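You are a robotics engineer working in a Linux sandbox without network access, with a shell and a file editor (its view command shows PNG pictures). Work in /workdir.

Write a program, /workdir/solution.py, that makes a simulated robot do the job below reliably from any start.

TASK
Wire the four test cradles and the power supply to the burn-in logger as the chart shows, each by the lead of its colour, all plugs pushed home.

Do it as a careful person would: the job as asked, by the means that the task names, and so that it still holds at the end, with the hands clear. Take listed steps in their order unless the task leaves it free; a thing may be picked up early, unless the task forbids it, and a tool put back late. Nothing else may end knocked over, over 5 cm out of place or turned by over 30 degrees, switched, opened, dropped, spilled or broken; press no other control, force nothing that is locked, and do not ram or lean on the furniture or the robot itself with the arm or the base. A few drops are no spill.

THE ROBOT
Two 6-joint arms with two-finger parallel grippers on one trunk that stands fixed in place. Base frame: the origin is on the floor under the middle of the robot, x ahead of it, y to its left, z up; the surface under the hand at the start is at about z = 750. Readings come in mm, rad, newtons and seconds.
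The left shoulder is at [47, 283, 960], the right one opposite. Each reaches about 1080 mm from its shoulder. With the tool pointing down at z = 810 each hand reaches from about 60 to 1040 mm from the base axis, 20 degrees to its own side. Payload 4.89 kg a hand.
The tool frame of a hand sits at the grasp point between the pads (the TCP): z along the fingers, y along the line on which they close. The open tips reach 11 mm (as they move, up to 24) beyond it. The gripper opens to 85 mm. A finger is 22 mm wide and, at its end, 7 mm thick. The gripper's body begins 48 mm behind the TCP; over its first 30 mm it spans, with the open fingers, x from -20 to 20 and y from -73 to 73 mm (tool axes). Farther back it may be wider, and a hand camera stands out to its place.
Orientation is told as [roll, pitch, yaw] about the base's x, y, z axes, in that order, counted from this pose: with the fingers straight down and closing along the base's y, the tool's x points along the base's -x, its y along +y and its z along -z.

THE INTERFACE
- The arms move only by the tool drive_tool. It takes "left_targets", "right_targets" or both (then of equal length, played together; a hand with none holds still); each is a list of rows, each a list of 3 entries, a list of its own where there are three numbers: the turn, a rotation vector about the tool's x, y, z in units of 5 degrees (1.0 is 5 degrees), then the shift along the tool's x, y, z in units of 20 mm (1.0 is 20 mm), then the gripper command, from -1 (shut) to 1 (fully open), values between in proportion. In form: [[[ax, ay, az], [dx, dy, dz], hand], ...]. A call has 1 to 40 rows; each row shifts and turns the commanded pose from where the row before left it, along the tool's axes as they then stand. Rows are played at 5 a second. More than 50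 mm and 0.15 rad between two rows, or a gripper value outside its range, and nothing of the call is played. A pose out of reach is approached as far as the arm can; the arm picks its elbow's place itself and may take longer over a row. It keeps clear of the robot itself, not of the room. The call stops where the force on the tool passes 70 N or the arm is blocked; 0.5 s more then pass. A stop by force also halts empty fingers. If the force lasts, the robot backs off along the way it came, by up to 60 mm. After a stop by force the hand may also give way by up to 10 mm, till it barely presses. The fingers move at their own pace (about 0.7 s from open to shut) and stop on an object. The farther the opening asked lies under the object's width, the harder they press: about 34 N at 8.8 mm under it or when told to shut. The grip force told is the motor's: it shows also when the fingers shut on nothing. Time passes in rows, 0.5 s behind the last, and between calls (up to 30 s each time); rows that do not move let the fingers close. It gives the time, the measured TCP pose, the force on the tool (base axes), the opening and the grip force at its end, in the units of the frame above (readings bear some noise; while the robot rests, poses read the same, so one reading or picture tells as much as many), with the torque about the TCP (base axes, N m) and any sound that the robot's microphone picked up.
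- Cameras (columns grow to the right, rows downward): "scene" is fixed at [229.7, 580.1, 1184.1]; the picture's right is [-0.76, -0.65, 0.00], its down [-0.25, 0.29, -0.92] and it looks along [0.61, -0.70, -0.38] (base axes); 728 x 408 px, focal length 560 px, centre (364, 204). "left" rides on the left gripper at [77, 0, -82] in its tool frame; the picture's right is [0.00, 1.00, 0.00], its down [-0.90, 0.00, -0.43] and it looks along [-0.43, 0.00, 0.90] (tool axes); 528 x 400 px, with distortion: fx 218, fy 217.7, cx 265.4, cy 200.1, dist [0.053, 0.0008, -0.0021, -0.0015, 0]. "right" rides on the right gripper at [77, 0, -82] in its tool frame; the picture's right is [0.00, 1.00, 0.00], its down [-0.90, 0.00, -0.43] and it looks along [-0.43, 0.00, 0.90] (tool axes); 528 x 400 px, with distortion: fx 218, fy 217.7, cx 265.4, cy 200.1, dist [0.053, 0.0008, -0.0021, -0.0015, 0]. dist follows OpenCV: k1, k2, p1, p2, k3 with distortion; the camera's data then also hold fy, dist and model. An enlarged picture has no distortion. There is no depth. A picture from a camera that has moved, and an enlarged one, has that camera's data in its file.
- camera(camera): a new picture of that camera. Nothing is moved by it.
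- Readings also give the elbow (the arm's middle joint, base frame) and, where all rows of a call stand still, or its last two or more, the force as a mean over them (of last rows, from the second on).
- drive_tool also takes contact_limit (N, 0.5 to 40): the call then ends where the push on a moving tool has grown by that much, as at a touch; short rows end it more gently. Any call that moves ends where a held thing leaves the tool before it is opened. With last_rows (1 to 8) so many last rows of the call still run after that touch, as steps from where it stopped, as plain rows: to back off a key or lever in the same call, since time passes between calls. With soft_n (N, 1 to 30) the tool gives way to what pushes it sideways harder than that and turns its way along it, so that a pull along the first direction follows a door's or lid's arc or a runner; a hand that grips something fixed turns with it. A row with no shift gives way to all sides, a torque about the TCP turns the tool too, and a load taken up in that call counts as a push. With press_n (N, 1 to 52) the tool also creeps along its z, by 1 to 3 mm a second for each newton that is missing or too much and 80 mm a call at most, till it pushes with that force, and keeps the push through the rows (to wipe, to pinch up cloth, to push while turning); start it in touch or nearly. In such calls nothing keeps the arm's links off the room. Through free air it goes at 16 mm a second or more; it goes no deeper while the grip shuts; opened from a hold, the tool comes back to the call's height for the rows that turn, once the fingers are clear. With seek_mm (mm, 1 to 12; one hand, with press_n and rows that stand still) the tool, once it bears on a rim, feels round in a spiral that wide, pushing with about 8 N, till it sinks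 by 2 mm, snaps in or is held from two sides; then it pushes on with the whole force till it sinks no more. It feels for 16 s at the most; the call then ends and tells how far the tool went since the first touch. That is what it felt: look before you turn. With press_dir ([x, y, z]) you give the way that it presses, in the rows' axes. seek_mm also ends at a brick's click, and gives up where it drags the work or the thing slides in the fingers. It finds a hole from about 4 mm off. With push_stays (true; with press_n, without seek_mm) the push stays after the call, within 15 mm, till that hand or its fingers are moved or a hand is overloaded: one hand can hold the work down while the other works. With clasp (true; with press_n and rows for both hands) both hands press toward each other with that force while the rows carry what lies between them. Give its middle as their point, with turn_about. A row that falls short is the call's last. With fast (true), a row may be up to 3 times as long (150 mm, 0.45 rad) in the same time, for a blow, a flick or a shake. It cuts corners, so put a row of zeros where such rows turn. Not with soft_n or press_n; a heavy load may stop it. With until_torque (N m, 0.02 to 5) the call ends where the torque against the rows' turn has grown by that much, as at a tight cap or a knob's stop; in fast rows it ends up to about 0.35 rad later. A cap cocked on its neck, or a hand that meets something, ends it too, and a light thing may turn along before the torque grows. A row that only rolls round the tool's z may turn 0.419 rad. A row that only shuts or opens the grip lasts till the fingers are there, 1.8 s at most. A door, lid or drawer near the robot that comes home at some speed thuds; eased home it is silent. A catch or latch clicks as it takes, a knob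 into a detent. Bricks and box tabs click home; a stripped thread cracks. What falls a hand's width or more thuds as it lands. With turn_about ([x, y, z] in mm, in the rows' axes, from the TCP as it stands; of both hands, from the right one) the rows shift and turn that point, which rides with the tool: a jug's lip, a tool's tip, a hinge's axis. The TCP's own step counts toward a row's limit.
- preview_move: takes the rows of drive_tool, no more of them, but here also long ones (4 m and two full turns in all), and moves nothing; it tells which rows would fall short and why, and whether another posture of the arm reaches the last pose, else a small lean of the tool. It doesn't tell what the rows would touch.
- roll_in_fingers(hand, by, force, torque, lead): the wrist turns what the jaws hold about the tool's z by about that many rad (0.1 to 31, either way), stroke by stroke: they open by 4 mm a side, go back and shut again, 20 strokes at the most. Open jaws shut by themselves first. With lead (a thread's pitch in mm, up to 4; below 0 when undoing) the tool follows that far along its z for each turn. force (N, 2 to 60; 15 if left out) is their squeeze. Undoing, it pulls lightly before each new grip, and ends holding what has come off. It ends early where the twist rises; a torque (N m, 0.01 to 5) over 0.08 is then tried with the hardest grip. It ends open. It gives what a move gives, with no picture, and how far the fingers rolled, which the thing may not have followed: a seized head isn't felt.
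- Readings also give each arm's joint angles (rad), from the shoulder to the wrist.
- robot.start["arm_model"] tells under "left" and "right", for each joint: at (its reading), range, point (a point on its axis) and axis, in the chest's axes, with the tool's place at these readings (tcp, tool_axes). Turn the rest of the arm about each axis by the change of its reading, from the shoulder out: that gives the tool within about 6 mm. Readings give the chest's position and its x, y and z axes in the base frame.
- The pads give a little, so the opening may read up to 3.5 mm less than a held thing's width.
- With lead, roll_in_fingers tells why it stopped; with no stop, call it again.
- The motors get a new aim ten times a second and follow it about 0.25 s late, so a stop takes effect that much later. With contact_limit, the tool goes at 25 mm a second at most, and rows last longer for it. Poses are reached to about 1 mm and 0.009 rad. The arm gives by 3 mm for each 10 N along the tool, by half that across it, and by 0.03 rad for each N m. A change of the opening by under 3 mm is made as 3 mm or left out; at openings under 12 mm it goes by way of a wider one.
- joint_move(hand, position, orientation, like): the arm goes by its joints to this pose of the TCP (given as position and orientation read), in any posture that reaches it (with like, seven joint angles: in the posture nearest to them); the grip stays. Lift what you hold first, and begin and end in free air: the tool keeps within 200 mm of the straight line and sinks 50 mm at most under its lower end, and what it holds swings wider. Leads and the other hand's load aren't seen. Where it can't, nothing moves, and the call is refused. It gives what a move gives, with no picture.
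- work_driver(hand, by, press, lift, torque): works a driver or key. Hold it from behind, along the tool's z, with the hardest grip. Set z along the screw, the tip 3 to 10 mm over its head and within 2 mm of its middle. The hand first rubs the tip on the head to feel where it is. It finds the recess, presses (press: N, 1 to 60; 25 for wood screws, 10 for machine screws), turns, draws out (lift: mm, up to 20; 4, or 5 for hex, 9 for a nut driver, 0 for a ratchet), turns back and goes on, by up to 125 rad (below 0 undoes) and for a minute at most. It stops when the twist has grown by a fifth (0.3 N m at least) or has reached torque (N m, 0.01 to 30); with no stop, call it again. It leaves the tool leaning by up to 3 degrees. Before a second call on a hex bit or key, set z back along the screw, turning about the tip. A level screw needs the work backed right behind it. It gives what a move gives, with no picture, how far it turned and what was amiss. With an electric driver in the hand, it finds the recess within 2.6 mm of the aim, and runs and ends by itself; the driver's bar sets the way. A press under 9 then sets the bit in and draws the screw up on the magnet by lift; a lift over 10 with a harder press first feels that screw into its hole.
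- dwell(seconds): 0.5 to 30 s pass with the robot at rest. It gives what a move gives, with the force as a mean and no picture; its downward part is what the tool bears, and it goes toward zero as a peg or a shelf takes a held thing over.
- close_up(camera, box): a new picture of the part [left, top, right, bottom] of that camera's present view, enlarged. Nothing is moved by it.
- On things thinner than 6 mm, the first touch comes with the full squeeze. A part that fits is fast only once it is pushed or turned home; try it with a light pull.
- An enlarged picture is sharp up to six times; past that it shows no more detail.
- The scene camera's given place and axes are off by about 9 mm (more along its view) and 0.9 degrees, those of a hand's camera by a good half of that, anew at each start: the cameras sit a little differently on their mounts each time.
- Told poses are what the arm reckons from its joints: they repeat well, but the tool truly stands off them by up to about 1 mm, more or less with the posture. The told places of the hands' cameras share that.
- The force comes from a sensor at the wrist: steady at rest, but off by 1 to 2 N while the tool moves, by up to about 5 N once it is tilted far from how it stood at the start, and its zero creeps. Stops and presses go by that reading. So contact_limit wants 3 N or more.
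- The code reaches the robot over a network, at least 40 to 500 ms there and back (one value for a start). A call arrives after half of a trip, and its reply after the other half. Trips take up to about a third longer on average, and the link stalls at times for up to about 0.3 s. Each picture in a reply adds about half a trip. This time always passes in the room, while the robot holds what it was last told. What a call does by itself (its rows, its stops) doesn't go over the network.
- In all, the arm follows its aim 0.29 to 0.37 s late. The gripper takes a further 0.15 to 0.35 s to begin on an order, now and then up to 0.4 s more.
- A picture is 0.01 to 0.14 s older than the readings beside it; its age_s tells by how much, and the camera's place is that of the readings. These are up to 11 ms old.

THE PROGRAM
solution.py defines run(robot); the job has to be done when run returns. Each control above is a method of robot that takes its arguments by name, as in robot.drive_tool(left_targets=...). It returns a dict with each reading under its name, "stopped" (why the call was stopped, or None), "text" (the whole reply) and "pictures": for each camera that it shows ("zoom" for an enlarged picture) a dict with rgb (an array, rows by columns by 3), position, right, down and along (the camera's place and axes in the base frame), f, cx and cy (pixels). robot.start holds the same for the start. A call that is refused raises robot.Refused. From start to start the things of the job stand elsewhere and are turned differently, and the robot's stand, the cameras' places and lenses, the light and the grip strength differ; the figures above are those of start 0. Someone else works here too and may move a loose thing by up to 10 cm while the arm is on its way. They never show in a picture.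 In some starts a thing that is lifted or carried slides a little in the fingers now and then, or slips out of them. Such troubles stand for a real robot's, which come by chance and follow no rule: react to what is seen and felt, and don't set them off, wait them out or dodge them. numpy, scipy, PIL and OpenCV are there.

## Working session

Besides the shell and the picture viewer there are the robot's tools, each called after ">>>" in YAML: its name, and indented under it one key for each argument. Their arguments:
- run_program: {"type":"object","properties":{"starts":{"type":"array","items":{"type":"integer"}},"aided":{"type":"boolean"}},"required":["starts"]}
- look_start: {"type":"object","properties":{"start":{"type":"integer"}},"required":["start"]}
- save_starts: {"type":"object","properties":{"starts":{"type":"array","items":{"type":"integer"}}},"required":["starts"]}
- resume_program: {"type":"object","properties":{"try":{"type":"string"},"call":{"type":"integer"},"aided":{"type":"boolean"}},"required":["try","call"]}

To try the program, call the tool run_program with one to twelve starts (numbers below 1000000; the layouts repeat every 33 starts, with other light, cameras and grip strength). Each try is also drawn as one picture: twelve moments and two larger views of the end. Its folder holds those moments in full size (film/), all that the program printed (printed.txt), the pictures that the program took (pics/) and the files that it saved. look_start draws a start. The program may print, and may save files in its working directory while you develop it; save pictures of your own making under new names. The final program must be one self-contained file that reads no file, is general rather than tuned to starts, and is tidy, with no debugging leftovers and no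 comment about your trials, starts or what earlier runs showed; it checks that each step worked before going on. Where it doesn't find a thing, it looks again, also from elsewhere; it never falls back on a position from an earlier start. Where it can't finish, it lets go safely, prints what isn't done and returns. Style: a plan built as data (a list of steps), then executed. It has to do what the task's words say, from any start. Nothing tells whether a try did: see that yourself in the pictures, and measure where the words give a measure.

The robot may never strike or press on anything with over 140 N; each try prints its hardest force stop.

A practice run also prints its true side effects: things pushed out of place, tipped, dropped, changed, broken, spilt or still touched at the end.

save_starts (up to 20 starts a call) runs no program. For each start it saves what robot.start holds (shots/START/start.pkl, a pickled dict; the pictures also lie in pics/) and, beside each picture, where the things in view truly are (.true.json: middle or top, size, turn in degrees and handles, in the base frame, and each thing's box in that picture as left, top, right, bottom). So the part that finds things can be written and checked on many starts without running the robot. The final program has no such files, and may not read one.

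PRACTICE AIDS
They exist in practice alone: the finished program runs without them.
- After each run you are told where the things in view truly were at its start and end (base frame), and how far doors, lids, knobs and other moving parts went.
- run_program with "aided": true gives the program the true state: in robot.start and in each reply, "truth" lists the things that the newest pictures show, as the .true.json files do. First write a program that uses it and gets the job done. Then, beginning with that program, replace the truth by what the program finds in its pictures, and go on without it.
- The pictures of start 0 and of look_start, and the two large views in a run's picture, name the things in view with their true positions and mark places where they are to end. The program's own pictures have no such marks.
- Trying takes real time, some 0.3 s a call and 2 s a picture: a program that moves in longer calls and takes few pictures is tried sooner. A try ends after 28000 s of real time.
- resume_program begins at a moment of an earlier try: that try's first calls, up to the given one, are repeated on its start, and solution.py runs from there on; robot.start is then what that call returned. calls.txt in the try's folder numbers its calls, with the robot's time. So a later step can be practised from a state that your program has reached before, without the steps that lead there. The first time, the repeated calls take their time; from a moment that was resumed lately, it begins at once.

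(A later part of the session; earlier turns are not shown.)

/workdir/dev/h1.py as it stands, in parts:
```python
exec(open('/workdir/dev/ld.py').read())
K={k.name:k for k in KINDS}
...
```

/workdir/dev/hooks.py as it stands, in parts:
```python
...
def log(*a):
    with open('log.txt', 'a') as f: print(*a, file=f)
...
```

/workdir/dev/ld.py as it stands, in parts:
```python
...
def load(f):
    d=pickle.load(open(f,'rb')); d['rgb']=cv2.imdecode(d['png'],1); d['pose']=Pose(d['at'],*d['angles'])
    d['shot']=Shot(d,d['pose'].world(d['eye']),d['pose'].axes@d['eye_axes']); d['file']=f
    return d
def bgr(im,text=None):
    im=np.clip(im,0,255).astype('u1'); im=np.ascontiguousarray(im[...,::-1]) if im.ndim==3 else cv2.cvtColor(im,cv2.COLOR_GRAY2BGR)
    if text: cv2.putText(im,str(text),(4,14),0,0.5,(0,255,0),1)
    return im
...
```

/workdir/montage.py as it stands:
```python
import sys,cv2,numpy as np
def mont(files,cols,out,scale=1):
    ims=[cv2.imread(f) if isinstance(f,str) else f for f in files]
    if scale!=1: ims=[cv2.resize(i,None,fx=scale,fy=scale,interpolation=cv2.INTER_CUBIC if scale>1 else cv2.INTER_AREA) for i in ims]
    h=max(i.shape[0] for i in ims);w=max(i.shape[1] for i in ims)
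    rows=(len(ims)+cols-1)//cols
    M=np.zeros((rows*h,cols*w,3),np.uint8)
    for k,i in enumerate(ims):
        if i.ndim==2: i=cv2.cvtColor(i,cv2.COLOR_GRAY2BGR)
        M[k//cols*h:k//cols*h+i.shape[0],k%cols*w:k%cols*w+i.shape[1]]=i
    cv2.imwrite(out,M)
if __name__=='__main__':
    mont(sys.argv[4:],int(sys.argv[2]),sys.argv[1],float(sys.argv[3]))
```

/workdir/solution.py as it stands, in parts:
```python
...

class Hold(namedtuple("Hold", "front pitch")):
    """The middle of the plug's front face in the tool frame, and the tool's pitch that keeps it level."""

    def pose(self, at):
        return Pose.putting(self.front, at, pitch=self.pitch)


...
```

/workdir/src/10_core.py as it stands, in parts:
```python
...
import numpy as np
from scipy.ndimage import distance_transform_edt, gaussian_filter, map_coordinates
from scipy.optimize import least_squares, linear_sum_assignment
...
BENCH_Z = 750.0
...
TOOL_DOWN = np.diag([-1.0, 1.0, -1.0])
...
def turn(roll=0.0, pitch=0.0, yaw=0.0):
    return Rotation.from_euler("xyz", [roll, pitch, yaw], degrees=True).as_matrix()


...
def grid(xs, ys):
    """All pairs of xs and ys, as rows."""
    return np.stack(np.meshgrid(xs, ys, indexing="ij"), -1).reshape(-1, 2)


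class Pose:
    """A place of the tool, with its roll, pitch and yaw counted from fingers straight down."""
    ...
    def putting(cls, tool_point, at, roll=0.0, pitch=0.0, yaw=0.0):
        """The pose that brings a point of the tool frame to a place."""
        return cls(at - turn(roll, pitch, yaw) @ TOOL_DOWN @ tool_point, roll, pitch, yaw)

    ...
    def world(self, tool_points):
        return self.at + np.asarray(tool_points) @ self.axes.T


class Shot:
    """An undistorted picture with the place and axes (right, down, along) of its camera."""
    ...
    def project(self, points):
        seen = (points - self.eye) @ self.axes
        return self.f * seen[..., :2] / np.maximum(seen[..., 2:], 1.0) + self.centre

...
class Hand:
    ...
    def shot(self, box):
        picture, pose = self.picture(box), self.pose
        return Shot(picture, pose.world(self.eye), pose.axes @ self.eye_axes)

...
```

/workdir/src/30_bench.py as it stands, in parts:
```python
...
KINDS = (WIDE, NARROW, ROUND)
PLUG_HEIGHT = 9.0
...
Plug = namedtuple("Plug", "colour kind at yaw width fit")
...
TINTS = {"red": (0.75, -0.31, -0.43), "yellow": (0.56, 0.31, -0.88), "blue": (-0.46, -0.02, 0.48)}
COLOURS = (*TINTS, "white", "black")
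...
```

View /workdir/v/a.png

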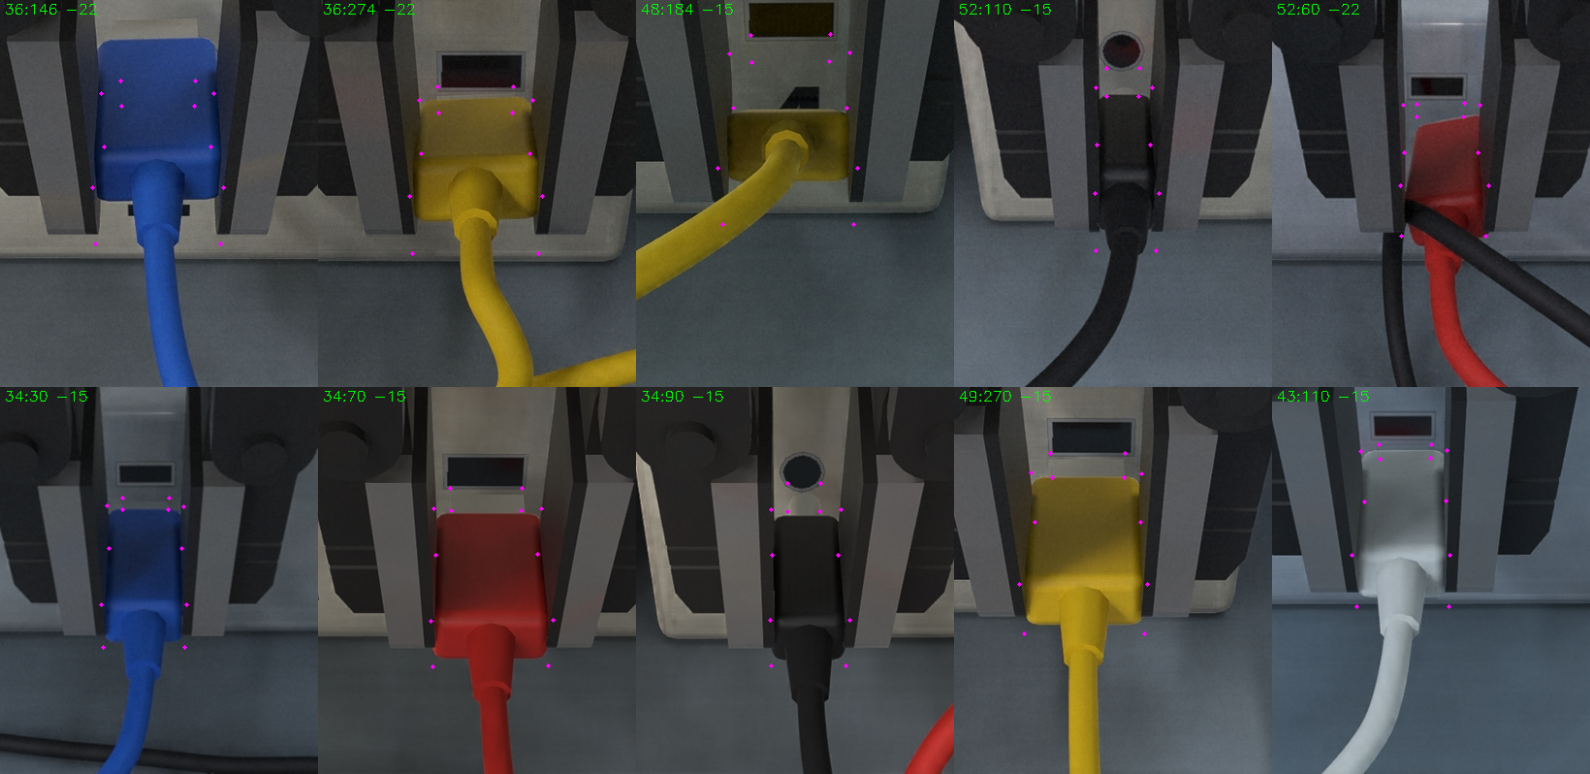

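```bash
cd /workdir; cat > src/60_held.py <<'E'
# -------------------------------------------------------------------------- the plug in the fingers

EDGE_RADIUS = 1.5


class Hold(namedtuple("Hold", "front pitch")):
    """The middle of the plug's front face in the tool frame, and the tool's pitch that keeps it level."""

    def pose(self, at):
        return Pose.putting(self.front, at, pitch=self.pitch)

    def points(self, offsets):
        """Points given from the front face (ahead, to the left, up), in the tool frame."""
        return self.front + np.asarray(offsets) @ turn(pitch=self.pitch) @ TOOL_DOWN

    def slid(self, up, tilt):
        """The hold after the plug has risen between the pads and tipped its nose up."""
        pivot = self.points([-14, 0, up])
        tipped = Hold(pivot, self.pitch + tilt)
        return tipped._replace(front=tipped.points([14, 0, 0]))


def plug_height(plug):
    return PLUG_HEIGHT + plug.kind.width - plug.width


def expected_hold(pose, plug, bench_z=BENCH_Z):
    front = (np.append(plug.at, bench_z + plug_height(plug) / 2) - pose.at) @ pose.axes
    return Hold(front * [1, 0, 1], pose.angles[1])


def standing_out(rgb, colour):
    """A measure that is higher on a lead of this colour than on the grey things behind it."""
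    light = np.log(rgb + 10)
    if colour in TINTS:
        return np.clip((light - light.mean(-1, keepdims=True)) @ TINTS[colour] / np.sum(np.square(TINTS[colour])), 0, 0.7)
    return light.mean(-1) * (1 if colour == "white" else -1)


def outline_rows(shot, plug, hold):
    """The picture's rows that bound a held plug's body, at its rear and at its front."""
    corners = grid([-EDGE_RADIUS, EDGE_RADIUS - plug.kind.length], np.array([-1, 1]) * (plug_height(plug) / 2 - EDGE_RADIUS))
    points = hold.points(np.insert(corners, 1, 0, axis=1))
    rows, rim = shot.project(points)[:, 1], EDGE_RADIUS * shot.f / ((points - shot.eye) @ shot.axes[:, 2])
    return (rows - rim).min(), (rows + rim).max()


def seen_hold(shot, plug, hold):
    """The hold that fits the plug's outline in a shot of the fingers, and how clear that outline is."""
    rows = np.arange(len(shot.rgb), dtype=float)
    ends = hold.points(grid([0, -plug.kind.length], [0]) @ np.eye(2, 3))
    (front_column, front_row), (rear_column, rear_row) = shot.project(ends)
    middle = rear_column + (front_column - rear_column) * (rows - rear_row) / (front_row - rear_row)
    scale = shot.f / ((ends.mean(0) - shot.eye) @ shot.axes[:, 2])
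    layer = gaussian_filter(standing_out(shot.rgb, plug.colour), 1.0)

    def profile(offsets):
        columns = middle[:, None] + scale * offsets
        return map_coordinates(layer, [np.broadcast_to(rows[:, None], columns.shape), columns], order=1, mode="nearest")

    def rise(values, reach=4):
        return np.pad(values[2 * reach:] - values[:-2 * reach], ((reach, reach), (0, 0)))

    shoulder = np.linspace(max(plug.width / 2 - 3.5, 3.2), plug.width / 2 - 1.2, 5)
    across = np.linspace(-1, 1, 15) * (plug.width / 2 - 1.5)
    rear = np.clip(rise(profile(np.append(shoulder, -shoulder))), -0.1, 0.6).mean(1)
    front = np.clip(-rise(profile(across)), -0.1, 0.6).mean(1)
    best = (-np.inf,)
    for up, tilt in grid(np.arange(-5, 11, 0.25), np.arange(-40, 21, 1.0)):
        trial = hold.slid(up, tilt)
        first, last = outline_rows(shot, plug, trial)
        clear = np.interp(first, rows, rear), np.interp(last, rows, front)
        score = sum(clear) - 0.012 * abs(up) - 0.004 * abs(tilt)
        if score > best[0]:
            best = (score, up, tilt, clear)
    return best
E
cat > dev/h2.py <<'E'
exec(open('/workdir/dev/ld.py').read())
import re
K={k.name:k for k in KINDS}; rows=[]; ims=[]
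for f in sorted(glob.glob('runs/%s_*/p*measure_hold*'%sys.argv[1])):
    d=load(f); sh=Shot(d,d['eye'],d['eye_axes']); k=K[d['kind']]; hold=Hold(*d['hold'][:2])
    plug=Plug(d['colour'],k,None,0,k.width if d['gap']>10 else 9,1)
    sc,up,tilt,cl=seen_hold(sh,plug,hold)
    t=[t for t in d['truth'] or [] if t['name']=='%s %s plug'%(k.name,d['colour'])]
    mid=d['pose'].world(hold.points([k.shell-(k.shell+k.length+10)/2,0,0]))
    e=min((np.array(t['centre'])-mid for t in t),key=np.linalg.norm,default=np.full(3,np.nan))
    rows.append((d['colour'],up,tilt,*cl,*e))
    if abs(up)>1.2 or abs(tilt)>4 or min(cl)<0.08 or abs(e[2])>1.5:
        print(f[14:21],d['colour'],k.name[0],'up %.2f tilt %.0f clear %.2f %.2f'%(up,tilt,*cl),'true',e.round(1))
        im=bgr(d['rgb'])
        for r in outline_rows(sh,plug,hold.slid(up,tilt)): im[min(max(int(r),0),398),::4]=(255,0,255)
        im=np.ascontiguousarray(im[::-1,::-1][:300,150:378]); cv2.putText(im,f[14:21],(4,14),0,0.5,(0,255,0),1); ims.append(im)
for c in COLOURS:
    a=np.array([r[1:] for r in rows if r[0]==c]); print(c,len(a),'med',np.nanmedian(a,0),'mad',np.nanmedian(abs(a-np.nanmedian(a,0)),0))
mont(ims[:21],7,'v/a.png',1)
E
time python dev/h2.py 013
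```

```text
34/p128 black r up 0.75 tilt -8 clear 0.49 0.42 true [-0.4  0.   0.3]
34/p232 white w up 2.25 tilt 14 clear 0.56 0.48 true [ 0.1 -0.5  0.9]
34/p348 white n up 2.25 tilt 13 clear 0.37 0.49 true [ 1.  -0.8  0.9]
36/p156 blue w up 7.50 tilt 8 clear 0.60 0.60 true [-1.2 -0.   8.2]
36/p201 black r up 5.75 tilt -28 clear 0.60 0.60 true [0.9 0.7 0.8]
36/p220 white w up 2.50 tilt 14 clear 0.55 0.46 true [-0.2 -0.2 -0.2]
36/p243 blue w up 1.00 tilt -6 clear 0.56 0.60 true [0.4 0.2 0.9]
36/p260 white n up 2.00 tilt 9 clear 0.36 0.45 true [ 0.1 -0.7 -0.5]
36/p283 yellow w up 3.00 tilt -10 clear 0.59 0.56 true [ 0.7 -0.7  2.1]
40/p144 white n up 0.25 tilt 9 clear 0.52 0.49 true [0.5 0.5 0.2]
40/p231 white w up 2.25 tilt 5 clear 0.60 0.47 true [0.5 0.5 0.6]
41/p127 yellow n up 1.25 tilt 1 clear 0.49 0.60 true [-0.2 -0.7 -0.4]
41/p226 white w up 3.75 tilt 11 clear 0.55 0.47 true [ 2.5 -1.1 -1.3]
41/p259 white n up 2.00 tilt 18 clear 0.38 0.48 true [ 0.1 -0.5 -1.6]
41/p277 yellow w up 1.25 tilt -2 clear 0.60 0.58 true [-0.5 -0.9  0.1]
43/p118 white n up 1.25 tilt 10 clear 0.49 0.49 true [ 0.3  0.1 -0.1]
43/p175 white w up 2.75 tilt 4 clear 0.60 0.45 true [ 0.3 -0.3  0.3]
44/p157 white n up 2.00 tilt 10 clear 0.49 0.49 true [ 1.1 -1.  -0.4]
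44/p246 white w up 2.25 tilt 11 clear 0.59 0.46 true [ 0.3 -0.5  0.1]
48/p155 white n up 1.75 tilt 13 clear 0.44 0.45 true [ 0.9 -0.3  0.5]
48/p175 blue w up 0.00 tilt -2 clear 0.54 0.60 true [ 2.3 -0.3 -1.6]
48/p193 yellow w up 7.00 tilt 5 clear 0.43 0.44 true [ 5.5  0.1 -5.6]
48/p273 white w up 2.25 tilt 9 clear 0.58 0.48 true [ 1.  -0.3 -0.4]
49/p098 blue w up 1.25 tilt -5 clear 0.54 0.60 true [0.2 0.6 0.8]
49/p181 white w up 2.75 tilt 10 clear 0.54 0.45 true [0.5 0.5 0.1]
49/p370 white n up 4.50 tilt 11 clear 0.38 0.49 true [ 0.4 -0.2  1.4]
52/p065 red n up -1.25 tilt -5 clear 0.26 0.40 true [ 2.3 -0.9 -2.8]
52/p120 black r up 1.50 tilt -10 clear 0.44 0.60 true [-0.3  0.7  2. ]
52/p193 white n up 0.75 tilt 9 clear 0.47 0.49 true [-0.1  0.2 -0.3]
52/p276 white w up 1.50 tilt 8 clear 0.60 0.48 true [-0.3 -0.3  0.4]
59/p050 black r up 1.50 tilt -3 clear 0.54 0.59 true [ 0.1 -0.1  0.6]
59/p135 red w up 1.25 tilt -2 clear 0.60 0.60 true [ 0.7  0.  -0.4]
59/p220 yellow w up 1.25 tilt -2 clear 0.60 0.60 true [ 1.  -0.1  0.5]
59/p244 white n up 1.25 tilt 11 clear 0.48 0.48 true [-0.1  0.2  0.4]
65/p049 red w up 1.00 tilt -5 clear 0.60 0.54 true [0.8 0.2 0.9]
65/p229 white w up 1.50 tilt 8 clear 0.60 0.46 true [ 0.3 -0.6  0.3]
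65/p247 white n up 1.50 tilt 11 clear 0.50 0.48 true [ 0.8 -0.4 -0.6]
red 20 med [ 0.62 -1.    0.6   0.6   0.23 -0.05  0.24] mad [0.25 1.   0.   0.   0.41 0.31 0.33]
yellow 20 med [ 0.38  0.    0.51  0.6   0.12 -0.1  -0.06] mad [0.38 1.   0.05 0.   0.65 0.37 0.34]
blue 21 med [ 0.25 -1.    0.51  0.6   0.41 -0.04  0.08] mad [0.25 1.   0.08 0.   0.24 0.35 0.26]
white 22 med [ 2.   10.    0.53  0.48  0.33 -0.31  0.15] mad [0.5  1.   0.06 0.01 0.33 0.34 0.38]
black 16 med [ 0.38 -2.5   0.51  0.6  -0.29  0.02  0.27] mad [0.5  1.5  0.02 0.   0.41 0.14 0.26]
real	0m34.005s
user	0m33.873s
sys	0m0.198s
```

View /workdir/v/a.png

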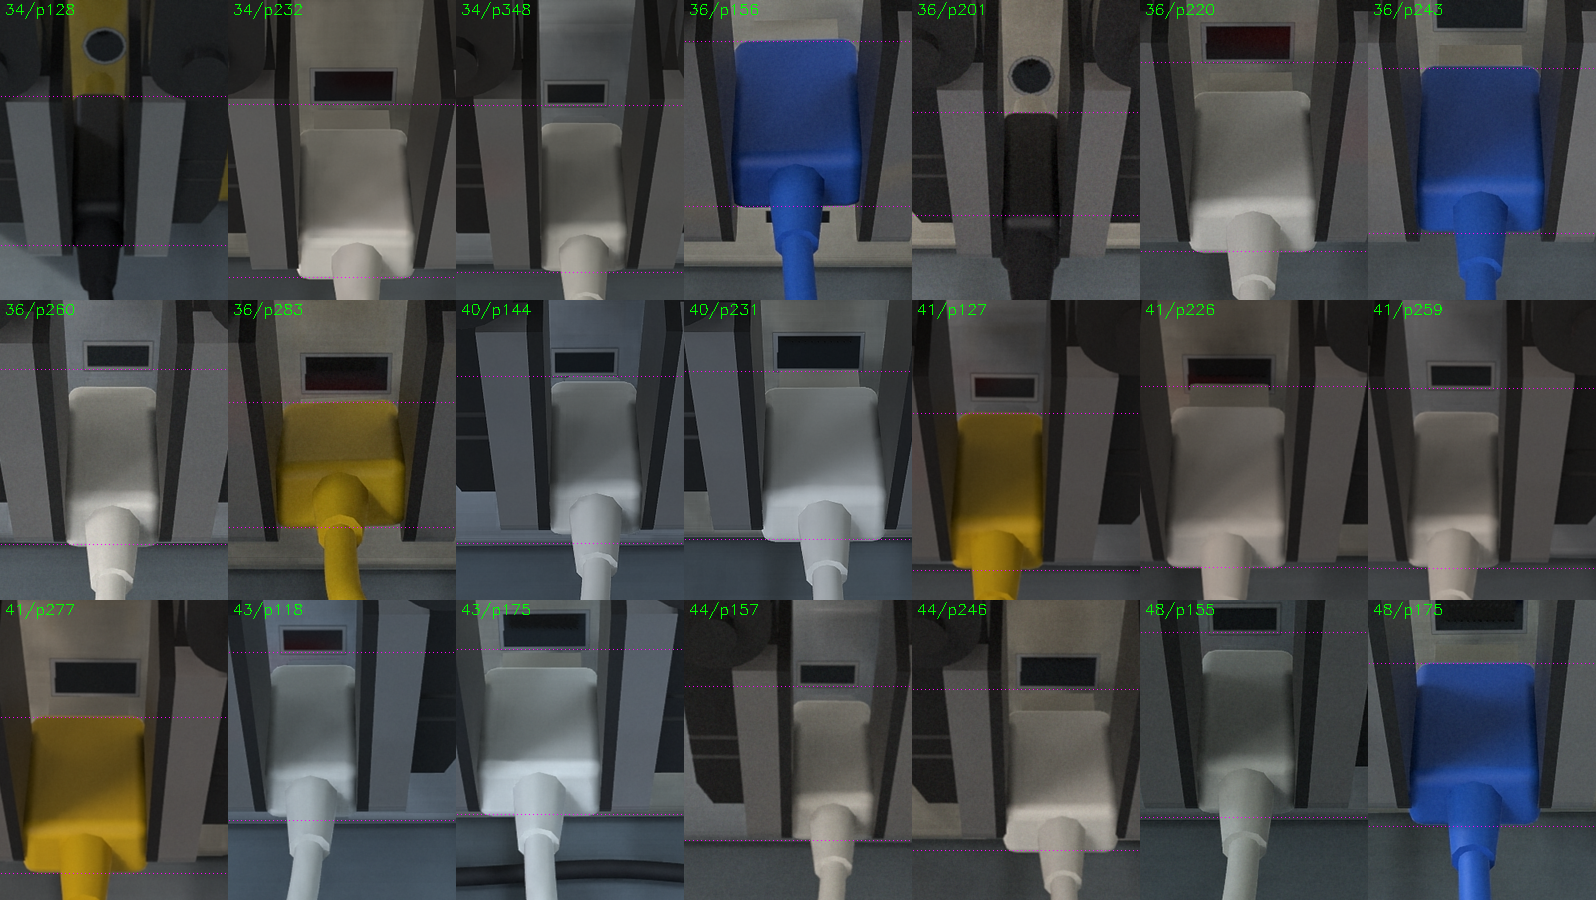

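```bash
cd /workdir; python - <<'E'
s=open('src/60_held.py').read()
old=s[s.index("    def profile(offsets):"):]
new='''    def edges(offsets, sign):
        columns = middle[:, None] + scale * offsets
        values = map_coordinates(layer, np.broadcast_arrays(rows[:, None], columns), order=1, mode="nearest")
        rise = np.pad(np.median(sign * (values[6:] - values[:-6]), 1), 3)
        peaks = np.clip(rise, 0, 0.2) * (rise == maximum_filter(rise, 9))
        return gaussian_filter(peaks, 1.5) * 19

    shoulder = np.linspace(max(plug.width / 2 - 3.5, 3.2), plug.width / 2 - 1.2, 5)
    rear = (edges(shoulder, 1) + edges(-shoulder, 1)) / 2
    front = edges(np.linspace(-1, 1, 15) * (plug.width / 2 - 1.5), -1)
    best = (-np.inf,)
    for up, tilt in grid(np.arange(-5, 11, 0.25), np.arange(-40, 21, 1.0)):
        trial = hold.slid(up, tilt)
        first, last = outline_rows(shot, plug, trial)
        clear = np.interp(first, rows, rear), np.interp(last, rows, front)
        score = sum(np.sqrt(clear)) - 0.06 * abs(up) - 0.025 * abs(tilt)
        if score > best[0]:
            best = (score, up, tilt, clear)
    return best
'''
s=s.replace(old,new); open('src/60_held.py','w').write(s)
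s=open('src/10_core.py').read()
s=s.replace("gaussian_filter, map_coordinates","gaussian_filter, map_coordinates, maximum_filter"); open('src/10_core.py','w').write(s)
E
sed -i 's/abs(up)>1.2 or abs(tilt)>4 or min(cl)<0.08/abs(up)>1.4 or abs(tilt)>6 or min(cl)<0.15/' dev/h2.py; python dev/h2.py 013
```

```text
34/p348 white n up 1.50 tilt 0 clear 0.81 0.95 true [ 1.  -0.8  0.9]
36/p156 blue w up 7.50 tilt 9 clear 0.77 0.99 true [-1.2 -0.   8.2]
36/p201 black r up -1.50 tilt 5 clear 0.80 0.96 true [0.9 0.7 0.8]
36/p283 yellow w up 3.00 tilt -10 clear 0.61 0.98 true [ 0.7 -0.7  2.1]
40/p144 white n up 0.50 tilt 11 clear 0.82 0.97 true [0.5 0.5 0.2]
41/p127 yellow n up 1.50 tilt 0 clear 0.98 0.89 true [-0.2 -0.7 -0.4]
41/p226 white w up 2.25 tilt -1 clear 1.00 0.98 true [ 2.5 -1.1 -1.3]
41/p259 white n up 0.75 tilt 1 clear 0.81 0.85 true [ 0.1 -0.5 -1.6]
48/p175 blue w up 0.00 tilt -2 clear 0.95 0.99 true [ 2.3 -0.3 -1.6]
48/p193 yellow w up 7.00 tilt 6 clear 0.83 1.01 true [ 5.5  0.1 -5.6]
49/p098 blue w up 1.50 tilt -4 clear 0.91 0.88 true [0.2 0.6 0.8]
49/p370 white n up 3.00 tilt -5 clear 0.91 0.66 true [ 0.4 -0.2  1.4]
52/p065 red n up -2.25 tilt 0 clear 0.49 0.92 true [ 2.3 -0.9 -2.8]
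52/p120 black r up 1.50 tilt -11 clear 0.86 1.01 true [-0.3  0.7  2. ]
52/p193 white n up 1.00 tilt 13 clear 0.85 0.95 true [-0.1  0.2 -0.3]
59/p050 black r up 1.75 tilt -4 clear 0.75 0.95 true [ 0.1 -0.1  0.6]
red 20 med [ 0.62 -2.    0.89  0.96  0.23 -0.05  0.24] mad [0.38 1.   0.04 0.02 0.41 0.31 0.33]
yellow 20 med [ 0.5   0.    0.91  0.96  0.12 -0.1  -0.06] mad [0.25 1.   0.05 0.05 0.65 0.37 0.34]
blue 21 med [ 0.25 -1.    0.91  0.97  0.41 -0.04  0.08] mad [0.5  2.   0.04 0.03 0.24 0.35 0.26]
white 22 med [ 0.75 -0.5   0.87  0.95  0.33 -0.31  0.15] mad [0.25 1.5  0.05 0.03 0.33 0.34 0.38]
black 16 med [ 0.38 -4.    0.88  0.97 -0.29  0.02  0.27] mad [0.5  1.   0.06 0.02 0.41 0.14 0.26]
```

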